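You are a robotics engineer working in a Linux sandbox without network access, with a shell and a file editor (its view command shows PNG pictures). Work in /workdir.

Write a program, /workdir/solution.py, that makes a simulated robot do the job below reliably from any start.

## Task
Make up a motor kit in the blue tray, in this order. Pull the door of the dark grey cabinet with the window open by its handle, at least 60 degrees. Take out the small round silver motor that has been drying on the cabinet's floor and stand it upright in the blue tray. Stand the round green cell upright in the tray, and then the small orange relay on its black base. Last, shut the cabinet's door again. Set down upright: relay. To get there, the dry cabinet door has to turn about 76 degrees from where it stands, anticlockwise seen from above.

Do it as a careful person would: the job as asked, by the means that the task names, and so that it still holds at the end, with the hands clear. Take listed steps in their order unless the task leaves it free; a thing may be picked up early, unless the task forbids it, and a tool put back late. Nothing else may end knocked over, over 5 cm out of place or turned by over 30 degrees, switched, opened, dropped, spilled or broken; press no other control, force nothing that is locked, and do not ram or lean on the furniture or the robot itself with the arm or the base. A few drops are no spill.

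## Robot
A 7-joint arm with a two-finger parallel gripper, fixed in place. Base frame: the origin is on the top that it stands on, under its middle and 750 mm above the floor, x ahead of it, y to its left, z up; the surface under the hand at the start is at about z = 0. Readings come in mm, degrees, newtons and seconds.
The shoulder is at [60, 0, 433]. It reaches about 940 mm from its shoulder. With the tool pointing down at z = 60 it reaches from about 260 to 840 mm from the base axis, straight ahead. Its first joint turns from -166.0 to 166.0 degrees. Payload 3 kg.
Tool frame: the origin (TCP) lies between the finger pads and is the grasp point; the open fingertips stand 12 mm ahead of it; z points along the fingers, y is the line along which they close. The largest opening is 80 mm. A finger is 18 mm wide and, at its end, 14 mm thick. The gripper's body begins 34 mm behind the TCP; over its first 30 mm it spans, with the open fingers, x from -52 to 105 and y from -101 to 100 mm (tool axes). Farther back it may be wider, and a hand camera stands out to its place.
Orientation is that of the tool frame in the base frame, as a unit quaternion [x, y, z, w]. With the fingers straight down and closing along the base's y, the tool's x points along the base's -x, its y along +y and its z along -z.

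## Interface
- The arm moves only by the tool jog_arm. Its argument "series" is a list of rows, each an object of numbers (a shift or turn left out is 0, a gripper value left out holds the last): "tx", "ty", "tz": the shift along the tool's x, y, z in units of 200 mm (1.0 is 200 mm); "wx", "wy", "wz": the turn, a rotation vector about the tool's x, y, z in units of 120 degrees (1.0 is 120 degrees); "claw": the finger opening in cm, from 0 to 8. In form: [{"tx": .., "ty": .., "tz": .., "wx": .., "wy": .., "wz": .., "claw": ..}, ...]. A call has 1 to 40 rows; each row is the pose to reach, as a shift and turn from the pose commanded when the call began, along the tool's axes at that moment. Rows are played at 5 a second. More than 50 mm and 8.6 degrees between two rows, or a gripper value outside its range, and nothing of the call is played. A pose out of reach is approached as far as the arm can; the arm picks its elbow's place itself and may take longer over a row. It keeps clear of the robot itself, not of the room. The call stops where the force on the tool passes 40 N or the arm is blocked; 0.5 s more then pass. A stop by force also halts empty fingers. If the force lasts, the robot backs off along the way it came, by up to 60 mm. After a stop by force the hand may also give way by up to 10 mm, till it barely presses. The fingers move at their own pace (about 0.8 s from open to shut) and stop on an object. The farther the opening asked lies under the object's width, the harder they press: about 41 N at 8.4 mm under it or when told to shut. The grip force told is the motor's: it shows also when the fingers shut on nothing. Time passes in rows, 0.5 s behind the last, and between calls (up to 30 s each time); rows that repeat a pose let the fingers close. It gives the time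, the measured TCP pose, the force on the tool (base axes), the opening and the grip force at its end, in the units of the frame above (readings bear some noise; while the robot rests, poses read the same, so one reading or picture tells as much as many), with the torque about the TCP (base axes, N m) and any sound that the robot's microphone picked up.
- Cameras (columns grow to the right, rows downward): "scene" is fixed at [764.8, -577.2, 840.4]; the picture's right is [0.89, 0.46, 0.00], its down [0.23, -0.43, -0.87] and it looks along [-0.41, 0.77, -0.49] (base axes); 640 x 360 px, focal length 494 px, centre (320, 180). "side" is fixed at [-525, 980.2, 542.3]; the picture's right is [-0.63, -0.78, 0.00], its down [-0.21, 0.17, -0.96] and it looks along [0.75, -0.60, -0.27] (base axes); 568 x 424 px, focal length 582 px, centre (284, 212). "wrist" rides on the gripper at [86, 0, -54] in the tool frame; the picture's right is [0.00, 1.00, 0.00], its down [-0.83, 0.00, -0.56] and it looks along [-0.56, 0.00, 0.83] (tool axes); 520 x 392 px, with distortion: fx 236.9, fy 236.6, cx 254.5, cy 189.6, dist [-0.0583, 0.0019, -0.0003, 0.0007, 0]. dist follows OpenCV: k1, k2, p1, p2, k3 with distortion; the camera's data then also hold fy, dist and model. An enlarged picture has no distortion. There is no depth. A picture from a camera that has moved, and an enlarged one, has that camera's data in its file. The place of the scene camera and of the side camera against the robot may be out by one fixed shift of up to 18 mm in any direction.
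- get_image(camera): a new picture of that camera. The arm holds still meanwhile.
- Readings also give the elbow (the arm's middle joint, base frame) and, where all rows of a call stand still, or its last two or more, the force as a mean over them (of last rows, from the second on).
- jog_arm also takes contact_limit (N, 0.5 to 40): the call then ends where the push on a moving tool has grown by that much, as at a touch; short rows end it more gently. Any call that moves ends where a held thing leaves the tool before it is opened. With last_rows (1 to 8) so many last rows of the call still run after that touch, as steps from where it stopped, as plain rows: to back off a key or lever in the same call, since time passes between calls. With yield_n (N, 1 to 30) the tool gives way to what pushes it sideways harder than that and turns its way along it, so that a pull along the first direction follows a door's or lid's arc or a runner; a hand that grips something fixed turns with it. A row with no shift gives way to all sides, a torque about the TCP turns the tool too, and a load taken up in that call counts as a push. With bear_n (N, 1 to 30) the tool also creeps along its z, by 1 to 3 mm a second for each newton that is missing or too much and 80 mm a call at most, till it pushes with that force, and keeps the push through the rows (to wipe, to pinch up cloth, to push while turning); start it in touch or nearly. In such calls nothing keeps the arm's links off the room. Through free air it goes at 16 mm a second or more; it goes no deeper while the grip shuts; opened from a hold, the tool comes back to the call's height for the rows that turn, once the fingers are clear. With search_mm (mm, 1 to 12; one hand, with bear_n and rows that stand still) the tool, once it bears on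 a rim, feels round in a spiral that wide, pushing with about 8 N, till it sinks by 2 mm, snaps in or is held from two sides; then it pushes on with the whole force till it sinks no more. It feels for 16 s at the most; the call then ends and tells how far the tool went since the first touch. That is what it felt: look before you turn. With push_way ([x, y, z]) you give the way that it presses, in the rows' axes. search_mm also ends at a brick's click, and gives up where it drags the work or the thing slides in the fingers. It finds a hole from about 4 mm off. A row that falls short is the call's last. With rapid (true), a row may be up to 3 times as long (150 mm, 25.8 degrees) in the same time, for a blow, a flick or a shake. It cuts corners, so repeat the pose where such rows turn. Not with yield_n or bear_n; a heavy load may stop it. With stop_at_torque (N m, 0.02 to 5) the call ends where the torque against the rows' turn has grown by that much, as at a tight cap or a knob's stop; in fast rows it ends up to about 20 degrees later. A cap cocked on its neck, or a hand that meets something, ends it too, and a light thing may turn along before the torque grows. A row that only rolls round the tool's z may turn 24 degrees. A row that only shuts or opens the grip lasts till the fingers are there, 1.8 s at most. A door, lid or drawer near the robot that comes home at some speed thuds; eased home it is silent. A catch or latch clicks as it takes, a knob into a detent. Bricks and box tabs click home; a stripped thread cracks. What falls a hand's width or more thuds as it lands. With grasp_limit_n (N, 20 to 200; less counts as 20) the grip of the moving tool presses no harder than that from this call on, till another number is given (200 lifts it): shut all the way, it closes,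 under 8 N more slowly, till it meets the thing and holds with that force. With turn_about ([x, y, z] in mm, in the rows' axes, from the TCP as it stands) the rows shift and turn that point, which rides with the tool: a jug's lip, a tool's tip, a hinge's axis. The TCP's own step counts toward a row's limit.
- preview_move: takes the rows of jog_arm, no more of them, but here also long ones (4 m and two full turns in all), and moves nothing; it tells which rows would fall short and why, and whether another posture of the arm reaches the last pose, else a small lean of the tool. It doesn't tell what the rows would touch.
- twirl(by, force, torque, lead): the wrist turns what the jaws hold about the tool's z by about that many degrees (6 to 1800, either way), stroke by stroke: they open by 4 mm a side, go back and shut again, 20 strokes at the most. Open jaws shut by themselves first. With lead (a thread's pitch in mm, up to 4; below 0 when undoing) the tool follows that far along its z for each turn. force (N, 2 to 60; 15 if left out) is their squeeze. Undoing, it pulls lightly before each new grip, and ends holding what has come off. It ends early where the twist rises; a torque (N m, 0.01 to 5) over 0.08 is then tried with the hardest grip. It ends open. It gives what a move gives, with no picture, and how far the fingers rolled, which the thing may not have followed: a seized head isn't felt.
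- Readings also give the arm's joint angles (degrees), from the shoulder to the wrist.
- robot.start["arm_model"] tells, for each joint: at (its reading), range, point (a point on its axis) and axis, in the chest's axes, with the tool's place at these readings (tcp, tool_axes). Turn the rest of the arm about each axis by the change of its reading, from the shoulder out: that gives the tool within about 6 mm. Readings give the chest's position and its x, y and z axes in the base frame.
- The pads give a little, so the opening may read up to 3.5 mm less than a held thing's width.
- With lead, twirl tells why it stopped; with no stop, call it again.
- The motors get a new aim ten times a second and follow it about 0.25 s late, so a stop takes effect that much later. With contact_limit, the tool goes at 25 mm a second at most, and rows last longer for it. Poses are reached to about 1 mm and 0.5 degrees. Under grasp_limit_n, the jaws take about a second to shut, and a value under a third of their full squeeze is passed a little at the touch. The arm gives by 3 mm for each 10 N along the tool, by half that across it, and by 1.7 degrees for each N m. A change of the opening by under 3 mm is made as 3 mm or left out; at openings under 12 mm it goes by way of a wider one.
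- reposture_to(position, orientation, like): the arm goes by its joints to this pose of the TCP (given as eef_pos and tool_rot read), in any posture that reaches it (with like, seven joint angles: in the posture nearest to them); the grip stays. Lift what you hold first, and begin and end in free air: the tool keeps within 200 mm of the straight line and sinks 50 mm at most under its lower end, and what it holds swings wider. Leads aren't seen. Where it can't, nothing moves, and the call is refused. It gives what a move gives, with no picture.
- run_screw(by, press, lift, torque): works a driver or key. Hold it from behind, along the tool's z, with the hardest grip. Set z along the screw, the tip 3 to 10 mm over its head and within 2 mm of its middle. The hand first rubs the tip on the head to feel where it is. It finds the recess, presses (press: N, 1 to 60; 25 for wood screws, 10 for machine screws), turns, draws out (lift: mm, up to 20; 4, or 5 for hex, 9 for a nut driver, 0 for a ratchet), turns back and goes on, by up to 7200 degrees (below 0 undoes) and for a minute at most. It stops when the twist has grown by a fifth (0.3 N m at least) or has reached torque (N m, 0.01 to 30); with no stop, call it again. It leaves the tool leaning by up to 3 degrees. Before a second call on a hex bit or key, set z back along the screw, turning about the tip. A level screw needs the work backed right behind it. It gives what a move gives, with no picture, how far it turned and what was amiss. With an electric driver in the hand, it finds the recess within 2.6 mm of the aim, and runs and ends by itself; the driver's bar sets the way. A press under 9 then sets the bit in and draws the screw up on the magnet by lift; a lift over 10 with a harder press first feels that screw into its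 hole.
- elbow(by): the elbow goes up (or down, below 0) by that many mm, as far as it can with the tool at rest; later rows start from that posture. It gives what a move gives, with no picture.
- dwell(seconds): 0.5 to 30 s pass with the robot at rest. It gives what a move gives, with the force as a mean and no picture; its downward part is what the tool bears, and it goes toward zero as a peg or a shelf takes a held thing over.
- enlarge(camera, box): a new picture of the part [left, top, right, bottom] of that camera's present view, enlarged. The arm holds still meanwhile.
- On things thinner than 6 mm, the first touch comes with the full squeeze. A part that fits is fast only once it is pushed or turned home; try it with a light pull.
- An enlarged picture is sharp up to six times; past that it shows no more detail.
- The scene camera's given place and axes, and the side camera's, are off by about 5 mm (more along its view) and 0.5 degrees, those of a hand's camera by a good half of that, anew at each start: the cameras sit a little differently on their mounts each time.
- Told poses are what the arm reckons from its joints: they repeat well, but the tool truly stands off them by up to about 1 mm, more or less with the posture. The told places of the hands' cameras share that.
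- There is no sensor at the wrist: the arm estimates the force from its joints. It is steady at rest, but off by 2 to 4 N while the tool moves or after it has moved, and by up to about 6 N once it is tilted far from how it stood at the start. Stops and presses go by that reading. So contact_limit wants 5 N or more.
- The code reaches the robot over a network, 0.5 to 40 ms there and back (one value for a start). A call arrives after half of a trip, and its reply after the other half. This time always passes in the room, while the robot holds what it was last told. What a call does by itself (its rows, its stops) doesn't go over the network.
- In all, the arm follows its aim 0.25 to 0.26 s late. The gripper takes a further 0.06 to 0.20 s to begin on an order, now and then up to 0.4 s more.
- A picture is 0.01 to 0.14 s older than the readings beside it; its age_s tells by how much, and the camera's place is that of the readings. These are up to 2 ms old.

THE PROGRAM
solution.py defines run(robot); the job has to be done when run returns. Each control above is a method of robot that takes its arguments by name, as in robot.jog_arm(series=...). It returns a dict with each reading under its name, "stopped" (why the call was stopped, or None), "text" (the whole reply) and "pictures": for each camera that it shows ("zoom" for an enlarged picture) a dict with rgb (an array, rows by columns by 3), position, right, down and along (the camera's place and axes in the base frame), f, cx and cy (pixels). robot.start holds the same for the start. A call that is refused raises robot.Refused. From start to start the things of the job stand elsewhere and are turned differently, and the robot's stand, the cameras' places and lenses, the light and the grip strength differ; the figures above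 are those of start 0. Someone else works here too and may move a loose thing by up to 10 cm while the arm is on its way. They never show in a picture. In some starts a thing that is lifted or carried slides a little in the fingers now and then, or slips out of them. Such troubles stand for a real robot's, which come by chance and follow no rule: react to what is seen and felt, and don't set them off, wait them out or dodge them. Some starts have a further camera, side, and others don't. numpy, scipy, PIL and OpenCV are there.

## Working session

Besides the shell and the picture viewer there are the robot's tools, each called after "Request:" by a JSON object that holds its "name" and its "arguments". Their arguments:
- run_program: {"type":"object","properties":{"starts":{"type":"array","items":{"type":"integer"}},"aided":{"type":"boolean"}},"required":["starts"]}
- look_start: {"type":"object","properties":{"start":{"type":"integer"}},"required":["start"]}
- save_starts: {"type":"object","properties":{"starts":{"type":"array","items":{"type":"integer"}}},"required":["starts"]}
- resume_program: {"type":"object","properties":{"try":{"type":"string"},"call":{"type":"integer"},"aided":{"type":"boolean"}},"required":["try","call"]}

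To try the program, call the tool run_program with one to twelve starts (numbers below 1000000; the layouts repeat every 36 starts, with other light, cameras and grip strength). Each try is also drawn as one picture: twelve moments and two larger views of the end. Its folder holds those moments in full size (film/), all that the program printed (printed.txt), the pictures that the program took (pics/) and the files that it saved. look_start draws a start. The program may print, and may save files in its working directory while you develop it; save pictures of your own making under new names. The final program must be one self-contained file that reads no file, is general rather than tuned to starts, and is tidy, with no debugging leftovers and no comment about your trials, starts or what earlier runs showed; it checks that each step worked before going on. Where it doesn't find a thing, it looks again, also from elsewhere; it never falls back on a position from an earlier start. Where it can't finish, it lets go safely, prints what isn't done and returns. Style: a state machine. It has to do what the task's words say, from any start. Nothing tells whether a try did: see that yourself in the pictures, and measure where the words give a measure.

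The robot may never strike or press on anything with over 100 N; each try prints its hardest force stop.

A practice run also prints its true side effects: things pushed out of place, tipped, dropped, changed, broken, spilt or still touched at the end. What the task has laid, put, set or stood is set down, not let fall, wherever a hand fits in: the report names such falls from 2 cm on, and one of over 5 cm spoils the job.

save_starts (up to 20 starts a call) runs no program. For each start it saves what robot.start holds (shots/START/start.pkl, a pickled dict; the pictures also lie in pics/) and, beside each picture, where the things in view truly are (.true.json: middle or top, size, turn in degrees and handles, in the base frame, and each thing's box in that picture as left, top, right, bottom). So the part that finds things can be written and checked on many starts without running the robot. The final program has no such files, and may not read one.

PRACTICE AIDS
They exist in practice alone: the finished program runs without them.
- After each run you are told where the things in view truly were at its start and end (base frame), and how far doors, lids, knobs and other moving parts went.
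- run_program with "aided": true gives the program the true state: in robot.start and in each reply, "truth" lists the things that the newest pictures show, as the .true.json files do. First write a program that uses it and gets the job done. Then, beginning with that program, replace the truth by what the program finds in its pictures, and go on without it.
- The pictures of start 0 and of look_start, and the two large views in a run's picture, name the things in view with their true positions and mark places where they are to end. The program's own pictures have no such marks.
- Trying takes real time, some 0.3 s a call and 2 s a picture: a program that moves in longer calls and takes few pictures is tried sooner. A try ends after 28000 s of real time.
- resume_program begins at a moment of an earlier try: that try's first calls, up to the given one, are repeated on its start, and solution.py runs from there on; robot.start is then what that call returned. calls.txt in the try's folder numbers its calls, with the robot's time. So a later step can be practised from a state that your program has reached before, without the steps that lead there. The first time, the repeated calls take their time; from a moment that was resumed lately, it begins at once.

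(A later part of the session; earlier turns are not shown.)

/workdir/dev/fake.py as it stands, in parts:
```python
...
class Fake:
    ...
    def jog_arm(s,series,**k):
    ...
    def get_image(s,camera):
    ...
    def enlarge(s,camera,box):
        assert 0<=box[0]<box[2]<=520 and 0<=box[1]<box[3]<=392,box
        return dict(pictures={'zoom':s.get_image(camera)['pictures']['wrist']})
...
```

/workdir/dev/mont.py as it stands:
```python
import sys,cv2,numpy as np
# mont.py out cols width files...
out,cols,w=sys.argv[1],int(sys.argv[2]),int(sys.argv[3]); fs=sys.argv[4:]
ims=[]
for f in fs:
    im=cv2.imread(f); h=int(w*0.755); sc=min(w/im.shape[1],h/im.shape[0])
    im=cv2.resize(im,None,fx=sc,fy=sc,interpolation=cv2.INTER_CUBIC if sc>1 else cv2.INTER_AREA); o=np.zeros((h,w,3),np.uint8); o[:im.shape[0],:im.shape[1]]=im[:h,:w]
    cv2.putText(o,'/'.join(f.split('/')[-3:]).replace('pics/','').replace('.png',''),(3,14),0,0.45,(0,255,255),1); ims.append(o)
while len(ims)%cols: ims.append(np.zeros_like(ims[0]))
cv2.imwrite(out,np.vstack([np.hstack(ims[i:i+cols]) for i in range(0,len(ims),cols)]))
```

```bash
cd /workdir && cp old/solution_025.py solution.py; cat runs/025_start8295/printed.txt; awk '{printf "%s:%s:%s  ", $1,$2,substr($4,1,4)} NR%10==0{print ""}' runs/025_start8295/calls.txt; ls runs/025_start8295/pics | grep png | tr '\n' ' '; cat src/30_plan.py | head -120
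```

```text
The kit stands in the tray and the door is shut.
1:11.7:repo  2:13.0:repo  3:13.0:get_  4:28.8:repo  5:30.6:repo  6:32.7:repo  7:32.7:get_  8:35.2:repo  9:37.4:repo  10:37.4:get_  
11:48.8:repo  12:48.8:get_  13:80.1:jog_  14:82.7:repo  15:84.5:repo  16:87.0:jog_  17:88.4:jog_  18:90.1:jog_  19:91.8:jog_  20:93.6:jog_  
21:95.3:jog_  22:97.0:jog_  23:98.8:jog_  24:100.5:jog_  25:102.2:jog_  26:103.8:jog_  27:105.7:repo  28:107.4:repo  29:109.0:repo  30:110.2:repo  
31:111.5:repo  32:112.3:repo  33:112.4:get_  34:117.3:jog_  35:126.7:repo  36:128.0:repo  37:128.0:get_  38:131.6:jog_  39:132.9:jog_  40:135.8:jog_  
41:145.7:jog_  42:147.6:jog_  43:147.7:get_  44:155.2:jog_  45:156.4:jog_  46:157.9:jog_  47:159.0:jog_  48:160.9:jog_  49:163.5:repo  50:166.0:repo  
51:166.0:get_  52:173.6:repo  53:175.2:repo  54:177.5:repo  55:178.8:repo  56:180.1:repo  57:181.0:repo  58:181.0:get_  59:186.7:repo  60:188.2:repo  
61:189.8:repo  62:189.8:get_  63:189.8:enla  64:191.9:repo  65:195.5:repo  66:195.5:get_  67:205.7:jog_  68:213.7:repo  69:216.6:repo  70:218.9:repo  
71:218.9:get_  72:222.5:jog_  73:223.8:jog_  74:226.0:jog_  75:232.8:jog_  76:232.8:get_  77:240.2:jog_  78:241.3:jog_  79:242.8:jog_  80:243.9:jog_  
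81:245.9:jog_  82:247.3:repo  83:248.6:repo  84:248.6:get_  85:254.0:repo  86:256.0:repo  87:258.1:repo  88:258.9:repo  89:258.9:get_  90:264.6:jog_  
91:266.9:repo  92:268.1:repo  93:270.4:repo  94:271.4:repo  95:271.4:get_  96:275.1:jog_  97:276.0:jog_  98:278.0:jog_  99:280.4:repo  100:281.7:repo  
101:283.0:repo  102:284.3:repo  103:285.3:repo  104:286.3:repo  105:286.3:get_  106:294.1:jog_  107:295.3:jog_  108:296.7:jog_  109:298.0:jog_  110:300.1:jog_  
111:302.1:repo  112:302.2:get_  113:308.3:repo  114:309.7:repo  115:309.7:get_  116:325.1:repo  117:327.7:repo  118:327.7:get_  119:327.7:enla  120:330.2:repo  
121:330.2:get_  122:345.5:jog_  123:350.4:repo  124:352.5:repo  125:353.8:repo  126:354.8:repo  127:354.8:get_  128:358.4:jog_  129:359.8:jog_  130:361.9:jog_  
131:367.9:jog_  132:367.9:get_  133:375.2:jog_  134:376.3:jog_  135:377.7:jog_  136:378.8:jog_  137:380.7:jog_  138:383.2:repo  139:385.5:repo  140:385.6:get_  
141:392.0:jog_  142:394.9:repo  143:396.7:repo  144:398.7:repo  145:400.3:repo  146:402.0:repo  147:404.5:jog_  148:405.8:jog_  149:407.6:jog_  150:409.4:jog_  
151:411.1:jog_  152:412.9:jog_  153:415.3:jog_  154:417.1:jog_  155:418.9:jog_  156:419.8:jog_  157:420.8:jog_  158:421.7:jog_  159:422.6:jog_  160:423.6:jog_  
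161:424.5:jog_  162:425.4:jog_  163:426.4:jog_  164:427.3:jog_  165:428.2:jog_  166:430.5:jog_  167:432.1:jog_  168:433.6:repo  169:435.6:repo  170:437.5:repo  
171:437.5:get_  172:450.8:repo  173:452.1:repo  174:452.1:get_  175:458.4:jog_  176:461.2:repo  177:463.2:repo  178:464.3:repo  179:466.8:jog_  180:468.2:jog_  
181:469.9:jog_  182:471.6:jog_  183:473.4:jog_  184:475.1:jog_  185:476.8:jog_  186:479.3:jog_  187:481.0:jog_  188:483.4:jog_  189:484.9:jog_  190:486.0:repo  
191:486.9:repo  192:488.2:repo  193:490.1:repo  194:491.9:repo  195:491.9:get_  196:497.6:repo  197:499.8:repo  198:499.8:get_  199:499.8:enla  200:502.4:jog_  
201:505.4:repo  202:506.7:repo  203:508.0:repo  204:509.0:repo  205:511.5:jog_  206:513.3:jog_  207:515.0:jog_  208:516.7:jog_  209:518.5:jog_  210:520.2:jog_  
211:521.9:jog_  212:523.6:jog_  213:525.4:jog_  214:526.3:jog_  215:527.2:jog_  216:528.2:jog_  217:529.1:jog_  218:530.0:jog_  219:531.0:jog_  220:531.9:jog_  
221:532.8:jog_  222:533.8:jog_  223:534.7:jog_  224:536.2:jog_  225:537.8:jog_  226:539.1:repo  227:541.2:repo  228:543.3:repo  229:543.3:get_  230:552.7:repo  
231:554.1:repo  232:554.1:get_  000_scene.png 000_side.png 000_wrist.png 004_wrist.png 009_wrist.png 013_wrist.png 016_wrist.png 043_wrist.png 048_wrist.png 056_wrist.png 066_wrist.png 074_wrist.png 079_wrist.png 080_zoom.png 083_wrist.png 090_wrist.png 096_wrist.png 105_wrist.png 111_wrist.png 117_wrist.png 128_wrist.png 136_wrist.png 140_wrist.png 144_wrist.png 145_zoom.png 147_wrist.png 154_wrist.png 160_wrist.png 168_wrist.png 202_wrist.png 205_wrist.png 228_wrist.png 231_wrist.png 232_zoom.png 264_wrist.png 267_wrist.png # --------------------------------------------------------------------------
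# Planning
# --------------------------------------------------------------------------

# Clearance of links, hand, fingers and load in mm: the least accepted, enough, and in travel.
LEAST_GAP = np.array([7.0, 4.0, 1.5, 3.0])
AMPLE_GAP = np.array([50.0, 22.0, 9.0, 15.0])
TRAVEL_GAP = np.array([25.0, 15.0, 12.0, 18.0])
# The robot stops when its forearm comes near its own column, so that needs more.
OWN_GUARD = 22.0
LINKS, HAND = slice(0, 1), slice(1, 4)


@dataclass
class Setting:
    """What the arm has to clear, the jaws' opening, a load's spheres in the tool frame and how much less
    clearance than usual will do for the hand. In travel the tool keeps under the ceiling and out of the fences."""
    boxes: list
    opening: float
    load: np.ndarray = None
    slack: float = 0.0
    ceiling: float = np.inf
    fences: tuple = ()


@dataclass
class Option:
    """Tool poses to be followed, what they are for and, once planned, the postures at their ends."""
    poses: list
    cost: float = 0.0
    choice: object = None
    posture: np.ndarray = None
    last_posture: np.ndarray = None


def between(a, b, count):
    """`count` poses on the straight way from pose a, left out, to pose b."""
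    turn = Rotation.from_matrix(a[1].T @ b[1]).as_rotvec()
    shares = np.arange(1, count + 1) / count
    turns = a[1] @ Rotation.from_rotvec(shares[:, None] * turn).as_matrix()
    return [(a[0] + (b[0] - a[0]) * share, axes) for share, axes in zip(shares, turns)]


def turn_between(a, b):
    return np.degrees(Rotation.from_matrix(a[1].T @ b[1]).magnitude())


def alike(a, b):
    return np.linalg.norm(a[0] - b[0]) < 7 and turn_between(a, b) < 18


def slide(places, axes):
    """Poses with fixed axes through the places, three to each leg."""
    legs = [np.linspace(a, b, 4)[1:] for a, b in zip(places, places[1:])]
    return [(place, axes) for place in np.vstack([places[0], *legs])]


def crowding(gaps, of=HAND):
    """Cost of clearances: 10 for each that is just acceptable."""
    return 10 * (np.clip((AMPLE_GAP[of] - gaps) / (AMPLE_GAP[of] - LEAST_GAP[of]), 0, None) ** 2).sum(axis=-1)


def hand_costs(gaps):
    return np.where((gaps >= LEAST_GAP[HAND]).all(axis=-1), crowding(gaps), np.inf)


def hand_gaps(place, axes, setting):
    """Clearances of hand, fingers and load at tool poses."""
    gaps = np.full((*place.shape[:-1], 3), 1e3)
    for column, balls in enumerate((np.array(HAND_SPHERES, float), finger_spheres(setting.opening), setting.load)):
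        if balls is not None:
            centres = place[..., None, :] + balls[:, :3] @ axes.swapaxes(-1, -2)
            gaps[..., column] = (distance_to(setting.boxes + OWN_COLUMN, centres) - balls[:, 3]).min(axis=-1)
    return gaps + setting.slack


def stacked(options):
    """The places and the axes of all the Options' poses, as two arrays."""
    return (np.array([[pose[k] for pose in option.poses] for option in options]) for k in (0, 1))


def room_costs(options, settings):
    """What the hand's clearance costs along each of the Options; infinite where it has no room."""
    places, axes = stacked(options)
    gaps, fits = np.full((len(options), 3), 1e3), np.ones(len(options), bool)
    for _, steps in groupby(range(len(settings)), lambda k: id(settings[k])):
        steps = list(steps)
        along = hand_gaps(places[fits][:, steps], axes[fits][:, steps], settings[steps[0]])
        gaps[fits] = np.minimum(gaps[fits], along.min(axis=1))
        fits = hand_costs(gaps) < np.inf
        if not fits.any():
            break
    return hand_costs(gaps)


def shortlist(options, settings):
    """The Options that leave room for the hand, cheapest first, with that room counted into their cost."""
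    costs = room_costs(options, settings) if options else []
    kept = [replace(option, cost=option.cost + cost) for option, cost in zip(options, costs) if cost < np.inf]
    return sorted(kept, key=lambda option: option.cost)


def distinct(ranked, count):
    """The first of the ranked Options whose postures differ from each other."""
    kept = []
    for option in ranked:
        if len(kept) < count and all(np.abs(option.posture - other.posture).max() > 25 for other in kept):
            kept.append(option)
    return kept


class Planner:
    """Picks postures and ways that keep the arm, the hand and its load clear."""

    WEIGHTS = np.array([1.0, 1.0, 0.8, 0.8, 0.5, 0.5, 0.3])

    def __init__(self, kinematics):
        self.arm = kinematics
        self.random = np.random.default_rng(0)
```

```bash
cd /workdir && P=runs/025_start8295/pics; python dev/mont.py dev/a.png 3 600 $P/136_wrist.png $P/140_wrist.png $P/144_wrist.png $P/145_zoom.png $P/168_wrist.png $P/205_wrist.png $P/231_wrist.png $P/232_zoom.png $P/267_wrist.png
```

```text
(no output)
```

View /workdir/dev/a.png

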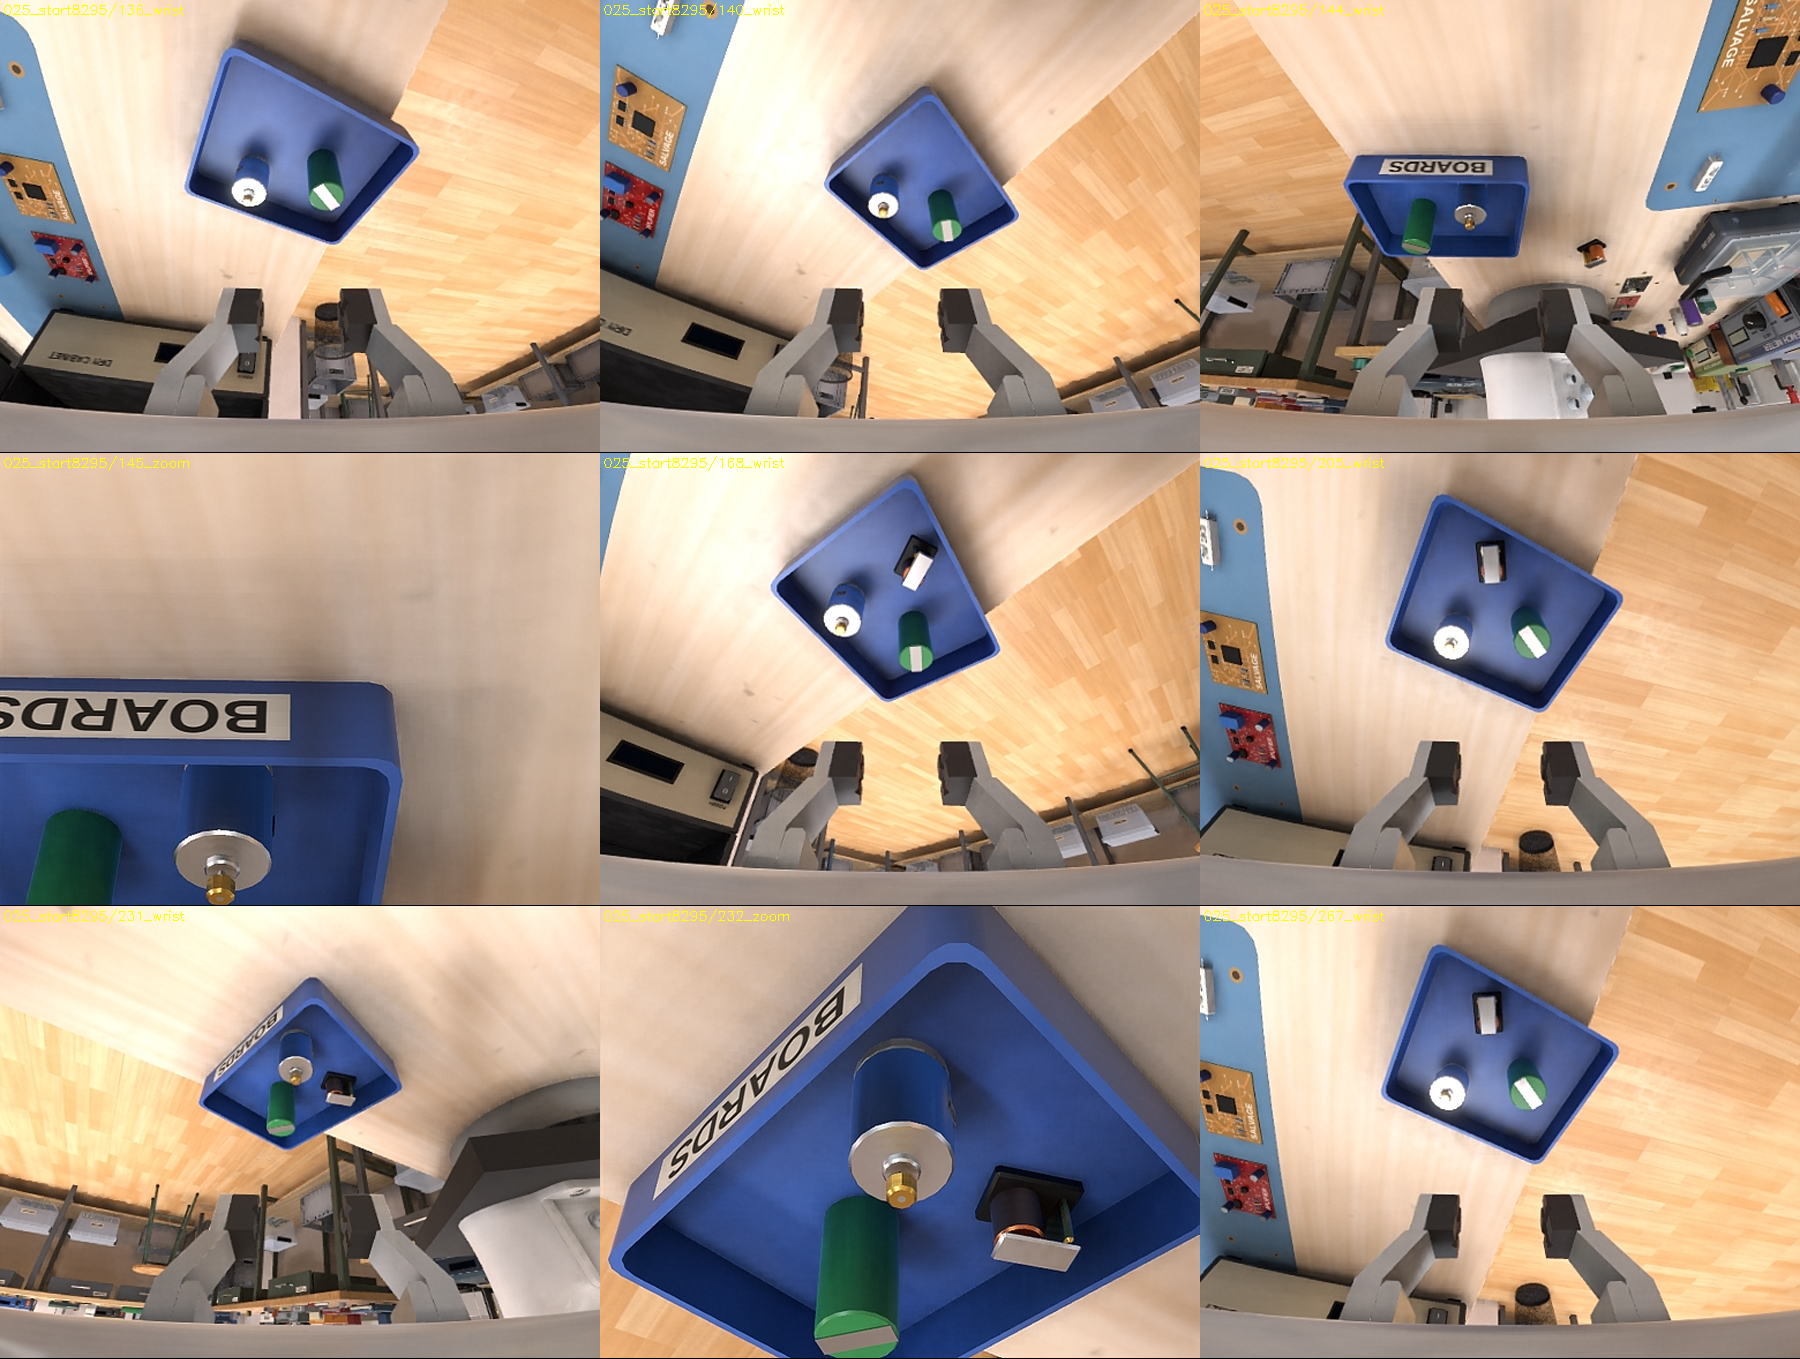

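```bash
cd /workdir && cat > solution.py <<'EOF'
def run(robot):
    print(robot.start['text'])
    print(robot.start['stopped'])
EOF
```

```text
(no output)
```

Request:
{"name": "resume_program", "arguments": {"try": "025_start8295", "call": 166}}

```text
start 8295: the program ran to its end; ended at 431 s after 0 calls; force stops 1, the hardest at 40 N; side effects: none; picture: runs/027_start8295/film.png
truly, at the start (base frame, mm): dry cabinet door middle [445.0, -504.0, 250.0], turned to 0.0 degrees (shut 0.0, open 92.0); damp motor middle [502.0, -502.0, 125.0], turned 135.0 degrees; blue board tray top [291.0, -172.0, 3.0], turned 33.0 degrees; cell with a tab middle [92.0, -274.0, 25.0], turned -13.0 degrees; open relay middle [103.0, -192.0, 13.0], turned 64.0 degrees; circuit board middle [619.0, -583.0, 285.0], turned -135.0 degrees; dry cabinet power switch middle [543.0, -409.0, 45.0], turned to -7.0 degrees (shut -7.0, open 7.0); blue board tray middle [291.0, -172.0, 15.0], turned 33.0 degrees
truly, at the end (base frame, mm): dry cabinet door middle [445.0, -504.0, 250.0], turned to 0.0 degrees (shut 0.0, open 92.0); damp motor middle [283.0, -210.0, 28.0], turned -83.0 degrees; blue board tray top [291.0, -172.0, 3.0], turned 33.0 degrees; cell with a tab middle [309.0, -156.0, 28.0], turned 5.0 degrees; open relay middle [252.0, -156.0, 16.0], turned 154.0 degrees; circuit board middle [619.0, -583.0, 285.0], turned -135.0 degrees; dry cabinet power switch middle [543.0, -409.0, 45.0], turned to -7.0 degrees (shut -7.0, open 7.0); dry cabinet middle [548.0, -612.0, 200.0], turned -135.0 degrees; wire spool middle [513.0, -689.0, 307.0], turned -135.0 degrees; amplifier board middle [269.0, -495.0, 7.0], turned 135.0 degrees; blue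 board tray middle [291.0, -172.0, 15.0], turned 33.0 degrees; salvage board middle [191.0, -417.0, 7.0], turned 135.0 degrees
truly, parts that move: dry cabinet door turns from 0 (shut) to 92 (open) degrees: 0 at the start, 0 to 88.3 on the way, 0 at the end; dry cabinet power switch turns from -7 (shut) to 7 (open) degrees: -7 at the start, -7 to -7 on the way, -7 at the end; test jig clamp lid turns from 0 (shut) to 100 (open) degrees: -0 at the start, -0 to -0 on the way, -0 at the end; hot air station heat knob turns from 0 (shut) to 120 (open) degrees: 0 at the start, 0 to 0 on the way, 0 at the end; hot air station power switch turns from -7 (shut) to 7 (open) degrees: -7 at the start, -7 to -7 on the way, -7 at the end; soldering station heat knob turns from 0 (shut) to 120 (open) degrees: 0 at the start, 0 to 0 on the way, 0 at the end; soldering station power switch turns from -7 (shut) to 7 (open) degrees: -7 at the start, -7 to -7 on the way, -7 at the end; bench meter power switch turns from -7 (shut) to 7 (open) degrees: -7 at the start, -7 to -7 on the way, -7 at the end
time: 430.5
eef_pos: [523.4, -368.0, 288.8]
tool_rot: [0.367, 0.88, -0.117, 0.277]
contact_force: [-1.3, 0.6, 0.4]
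mean force: [-1.67, 0.02, -0.43]
ft_torque: [-0.02, 0.0, 0.15]
opening: 32.0
grasp_force: 0.0
joint angles: [-41.5, 22.3, 14.7, 114.2, 123.0, -17.5, -112.9]
elbow: [219.1, -112.8, 694.9]
joints allow a turn about the tool's z of: [270.0, -120.0]
chest position: [0.0, 0.1, 433.0]
chest axes: [[1.0, 0.0, 0.0], [0.0, 1.0, 0.0], [0.0, 0.0, 1.0]]
stops so far: 1, the hardest at 40 N
None
```

```bash
cd /workdir && cp old/solution_025.py solution.py
```

```text
(no output)
```

```bash
cd /workdir && P=runs/025_start8295/pics; python dev/mont.py dev/a.png 4 480 $P/066_wrist.png $P/074_wrist.png $P/079_wrist.png $P/083_wrist.png $P/090_wrist.png $P/096_wrist.png $P/105_wrist.png $P/111_wrist.png $P/117_wrist.png $P/128_wrist.png $P/147_wrist.png $P/154_wrist.png
```

```text
(no output)
```

View /workdir/dev/a.png

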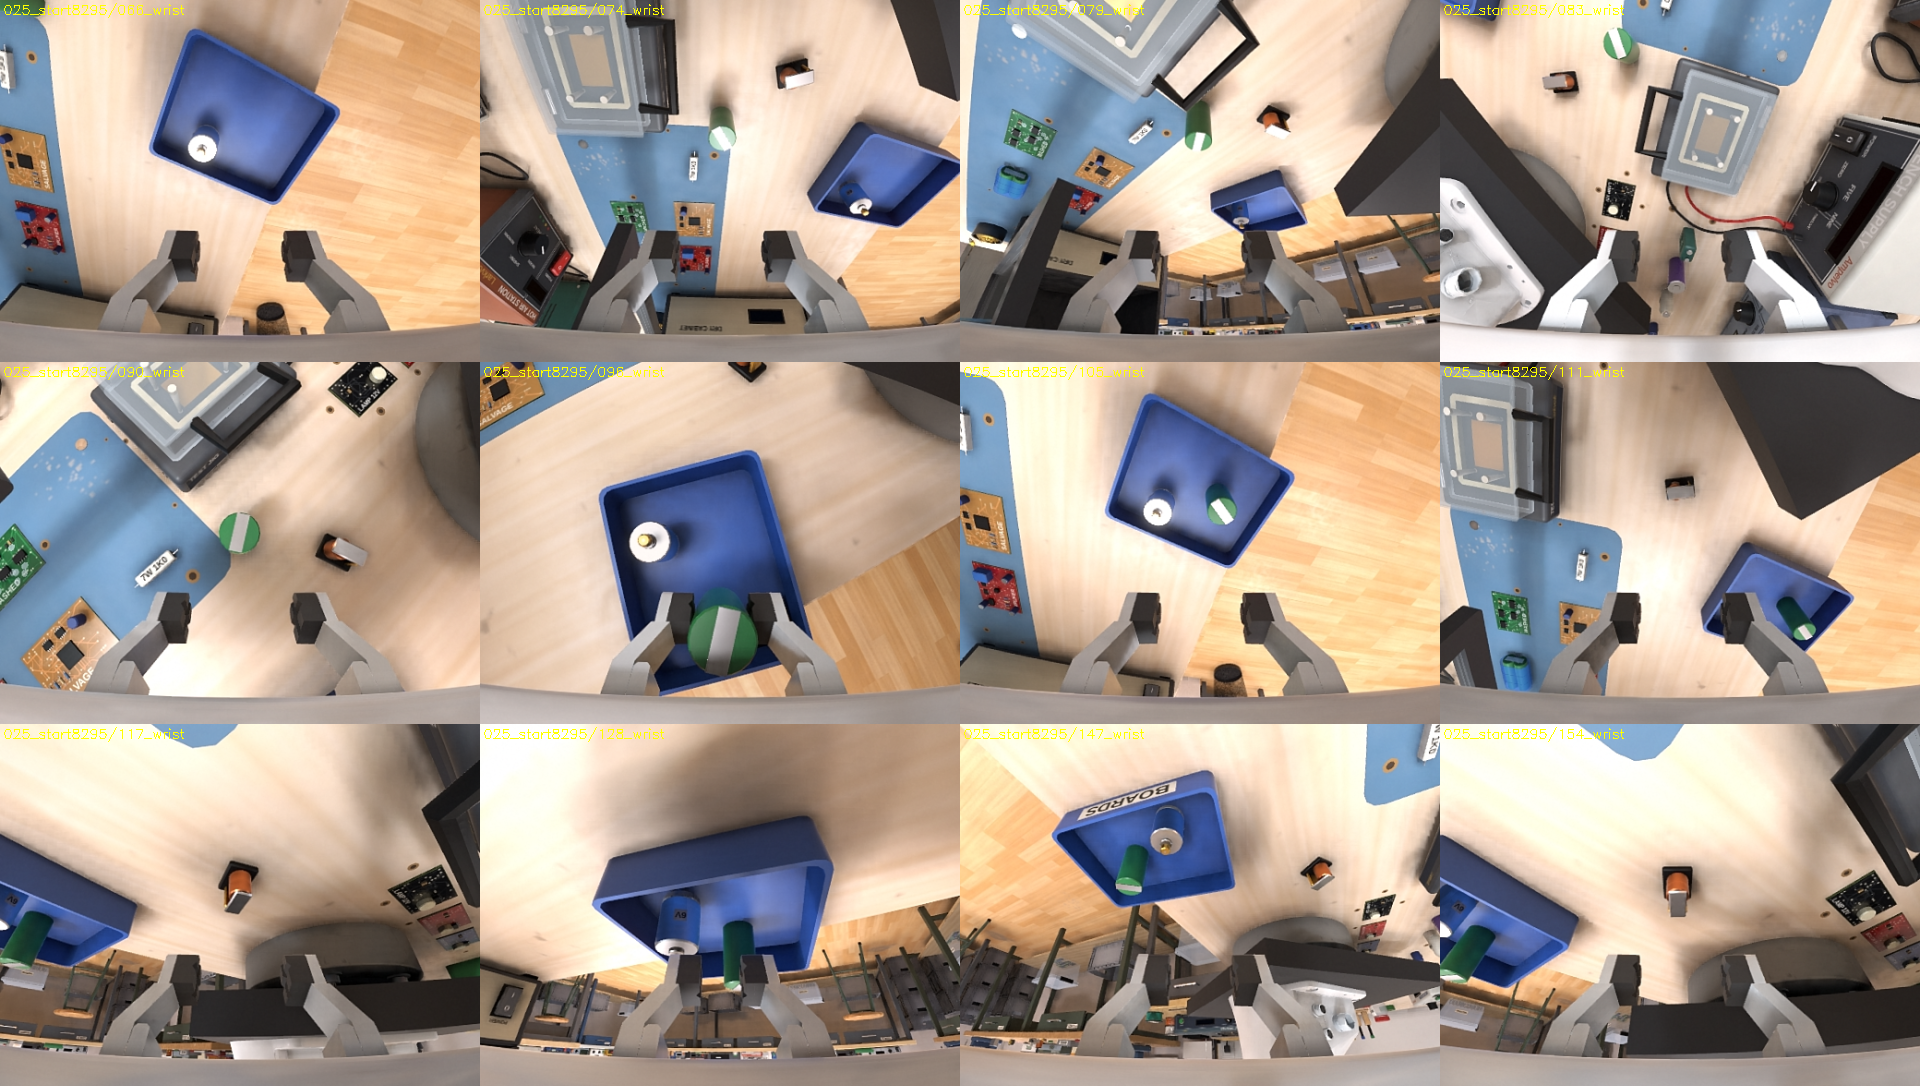

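```bash
cd /workdir && cat > solution.py <<'EOF'
import numpy as np
from scipy.spatial.transform import Rotation
def box(r,cam,p,half):
    d=r['pictures'][cam]; v=np.array(p)-d['position']; z=v@np.array(d['along'])
    u=d['cx']+d['f']*(v@np.array(d['right']))/z; w=d['cy']+d['f']*(v@np.array(d['down']))/z
    return [int(u-half),int(w-half*.75),int(u+half),int(w+half*.75)]
def look(robot,p):
    r=robot.get_image(camera='wrist'); print([t for t in r.get('truth',[]) if 'relay' in t['name']])
    robot.enlarge(camera='wrist',box=[150,190,360,350])
    for cam in ('scene','side'):
        try: robot.enlarge(camera=cam,box=box(robot.get_image(camera=cam),cam,p,45))
        except Exception as e: print(cam,e)
def run(robot):
    r=robot.start; print(r['text'])
    R=Rotation.from_quat(r['tool_rot']).as_matrix(); print('lean',np.degrees(np.arccos(-R[2,2])),R.round(2))
    look(robot,r['eef_pos'])
    r=robot.jog_arm(series=[{'claw':0.0}]*2); print(r['text'])
    look(robot,r['eef_pos'])
    r=robot.jog_arm(series=[{'claw':0.0}]*2); print(r['text'])
    look(robot,r['eef_pos'])
EOF
```

```text
(no output)
```

Request:
{"name": "resume_program", "arguments": {"try": "025_start8295", "call": 96, "aided": true}}

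```text
start 8295: the program ran to its end; ended at 278 s after 20 calls; force stops 0; side effects: open relay is still touched; picture: runs/028_start8295/film.png
truly, at the start (base frame, mm): dry cabinet door middle [445.0, -504.0, 250.0], turned to 0.0 degrees (shut 0.0, open 92.0); damp motor middle [502.0, -502.0, 125.0], turned 135.0 degrees; blue board tray top [291.0, -172.0, 3.0], turned 33.0 degrees; cell with a tab middle [92.0, -274.0, 25.0], turned -13.0 degrees; open relay middle [103.0, -192.0, 13.0], turned 64.0 degrees; circuit board middle [619.0, -583.0, 285.0], turned -135.0 degrees; dry cabinet power switch middle [543.0, -409.0, 45.0], turned to -7.0 degrees (shut -7.0, open 7.0); blue board tray middle [291.0, -172.0, 15.0], turned 33.0 degrees
truly, at the end (base frame, mm): dry cabinet door middle [193.0, -499.0, 250.0], turned to 88.1 degrees (shut 0.0, open 92.0); damp motor middle [283.0, -210.0, 28.0], turned -83.0 degrees; blue board tray top [291.0, -172.0, 3.0], turned 33.0 degrees; cell with a tab middle [309.0, -156.0, 28.0], turned 5.0 degrees; open relay middle [103.0, -192.0, 13.0], turned 81.0 degrees; power resistor middle [117.0, -343.0, 5.0], turned 131.0 degrees; lamp module middle [-57.0, -156.0, 4.0], turned 135.0 degrees; test jig clamp lid middle [-24.0, -306.0, 55.0], turned to -0.0 degrees (shut 0.0, open 100.0); test jig middle [-28.0, -311.0, 20.0], turned 135.0 degrees; blue board tray middle [291.0, -172.0, 15.0], turned 33.0 degrees; beacon module middle [-113.0, -99.0, 4.0], turned 135.0 degrees; salvage board middle [191.0, -417.0, 7.0], turned 135.0 degrees; washed board middle [120.0, -488.0, 1.0], turned 135.0 degrees; night light module middle [-170.0, -42.0, 4.0], turned 135.0 degrees; amplifier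 board middle [269.0, -495.0, 7.0], turned 135.0 degrees; bench meter power switch middle [-259.0, -283.0, 37.0], turned to -7.0 degrees (shut -7.0, open 7.0)
truly, parts that move: dry cabinet door turns from 0 (shut) to 92 (open) degrees: 0 at the start, 0 to 88.1 on the way, 88.1 at the end; dry cabinet power switch turns from -7 (shut) to 7 (open) degrees: -7 at the start, -7 to -7 on the way, -7 at the end; test jig clamp lid turns from 0 (shut) to 100 (open) degrees: -0 at the start, -0 to -0 on the way, -0 at the end; hot air station heat knob turns from 0 (shut) to 120 (open) degrees: 0 at the start, 0 to 0 on the way, 0 at the end; hot air station power switch turns from -7 (shut) to 7 (open) degrees: -7 at the start, -7 to -7 on the way, -7 at the end; soldering station heat knob turns from 0 (shut) to 120 (open) degrees: 0 at the start, 0 to 0 on the way, 0 at the end; soldering station power switch turns from -7 (shut) to 7 (open) degrees: -7 at the start, -7 to -7 on the way, -7 at the end; bench meter power switch turns from -7 (shut) to 7 (open) degrees: -7 at the start, -7 to -7 on the way, -7 at the end
time: 275.1
eef_pos: [103.0, -190.6, 19.0]
tool_rot: [-0.66, 0.73, 0.117, 0.132]
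contact_force: [0.1, 0.9, -0.7]
ft_torque: [-0.09, -0.1, 0.31]
opening: 40.0
grasp_force: 0.0
joint angles: [-90.3, 39.2, 8.9, 165.0, 11.0, -4.1, -177.3]
elbow: [71.0, -262.9, 626.9]
joints allow a turn about the tool's z of: [30.0, -50.0]
chest position: [0.0, 0.1, 433.0]
chest axes: [[1.0, 0.0, 0.0], [0.0, 1.0, 0.0], [0.0, 0.0, 1.0]]
lean 20.322947364444797 [[-0.09 -0.99  0.04]
 [-0.93  0.1   0.35]
 [-0.35 -0.   -0.94]]
[{'name': 'open relay', 'centre': [103.0, -192.0, 13.0], 'size': [30.0, 22.0, 26.0], 'yaw': 64.0, 'tilt': 0, 'foot_top_z': [0.0, 26.0]}]
time: 276.6
eef_pos: [102.7, -191.1, 20.2]
tool_rot: [-0.656, 0.734, 0.115, 0.132]
contact_force: [0.7, -0.3, 3.4]
mean force: [0.54, 0.14, 2.98]
ft_torque: [-0.19, -0.06, 0.15]
opening: 14.7
grasp_force: 37.7
joint angles: [-90.8, 38.9, 9.1, 165.1, 11.0, -4.2, -177.2]
elbow: [69.2, -262.0, 628.1]
joints allow a turn about the tool's z of: [30.0, -50.0]
chest position: [0.0, 0.1, 433.0]
chest axes: [[1.0, 0.0, 0.0], [0.0, 1.0, 0.0], [0.0, 0.0, 1.0]]
[{'name': 'open relay', 'centre': [103.0, -192.0, 13.0], 'size': [30.0, 22.0, 26.0], 'yaw': 81.0, 'tilt': 0, 'foot_top_z': [0.0, 26.0]}]
time: 277.7
eef_pos: [102.7, -191.1, 20.2]
tool_rot: [-0.656, 0.734, 0.115, 0.132]
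contact_force: [0.7, -0.3, 3.6]
mean force: [0.5, -0.29, 4.21]
ft_torque: [-0.22, -0.07, 0.14]
opening: 14.7
grasp_force: 38.0
joint angles: [-90.8, 38.9, 9.1, 165.1, 11.0, -4.2, -177.2]
elbow: [69.2, -262.0, 628.1]
joints allow a turn about the tool's z of: [30.0, -50.0]
chest position: [0.0, 0.1, 433.0]
chest axes: [[1.0, 0.0, 0.0], [0.0, 1.0, 0.0], [0.0, 0.0, 1.0]]
[{'name': 'open relay', 'centre': [103.0, -192.0, 13.0], 'size': [30.0, 22.0, 26.0], 'yaw': 81.0, 'tilt': 0, 'foot_top_z': [0.0, 26.0]}]
```

```bash
cd /workdir && cp old/solution_025.py solution.py; ls runs/028_start8295/pics
```

```text
121_wrist.json
121_wrist.png
122_zoom.json
122_zoom.png
123_scene.json
123_scene.png
124_zoom.json
124_zoom.png
125_side.json
125_side.png
126_zoom.json
126_zoom.png
128_wrist.json
128_wrist.png
129_zoom.json
129_zoom.png
130_scene.json
130_scene.png
131_zoom.json
131_zoom.png
132_side.json
132_side.png
133_zoom.json
133_zoom.png
135_wrist.json
135_wrist.png
136_zoom.json
136_zoom.png
137_scene.json
137_scene.png
138_zoom.json
138_zoom.png
139_side.json
139_side.png
140_zoom.json
140_zoom.png
```

```bash
cd /workdir && P=runs/028_start8295/pics; python dev/mont.py dev/a.png 3 600 $P/122_zoom.png $P/124_zoom.png $P/126_zoom.png $P/129_zoom.png $P/131_zoom.png $P/133_zoom.png; grep -n "finger_spheres" -A8 src/10_arm.py | head -40; grep -n "FINGERTIP" src/*.py
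```

```text
143:def finger_spheres(opening):
144-    one = np.array(FINGER_SPHERES, float) + [0, opening / 2, 0, 0]
145-    return np.vstack([one, one * [1, -1, 1, 1]])
146-
147-
src/10_arm.py:64:FINGERTIP = 12.0
src/35_moves.py:160:        touch = top + FINGERTIP * UP + way
```

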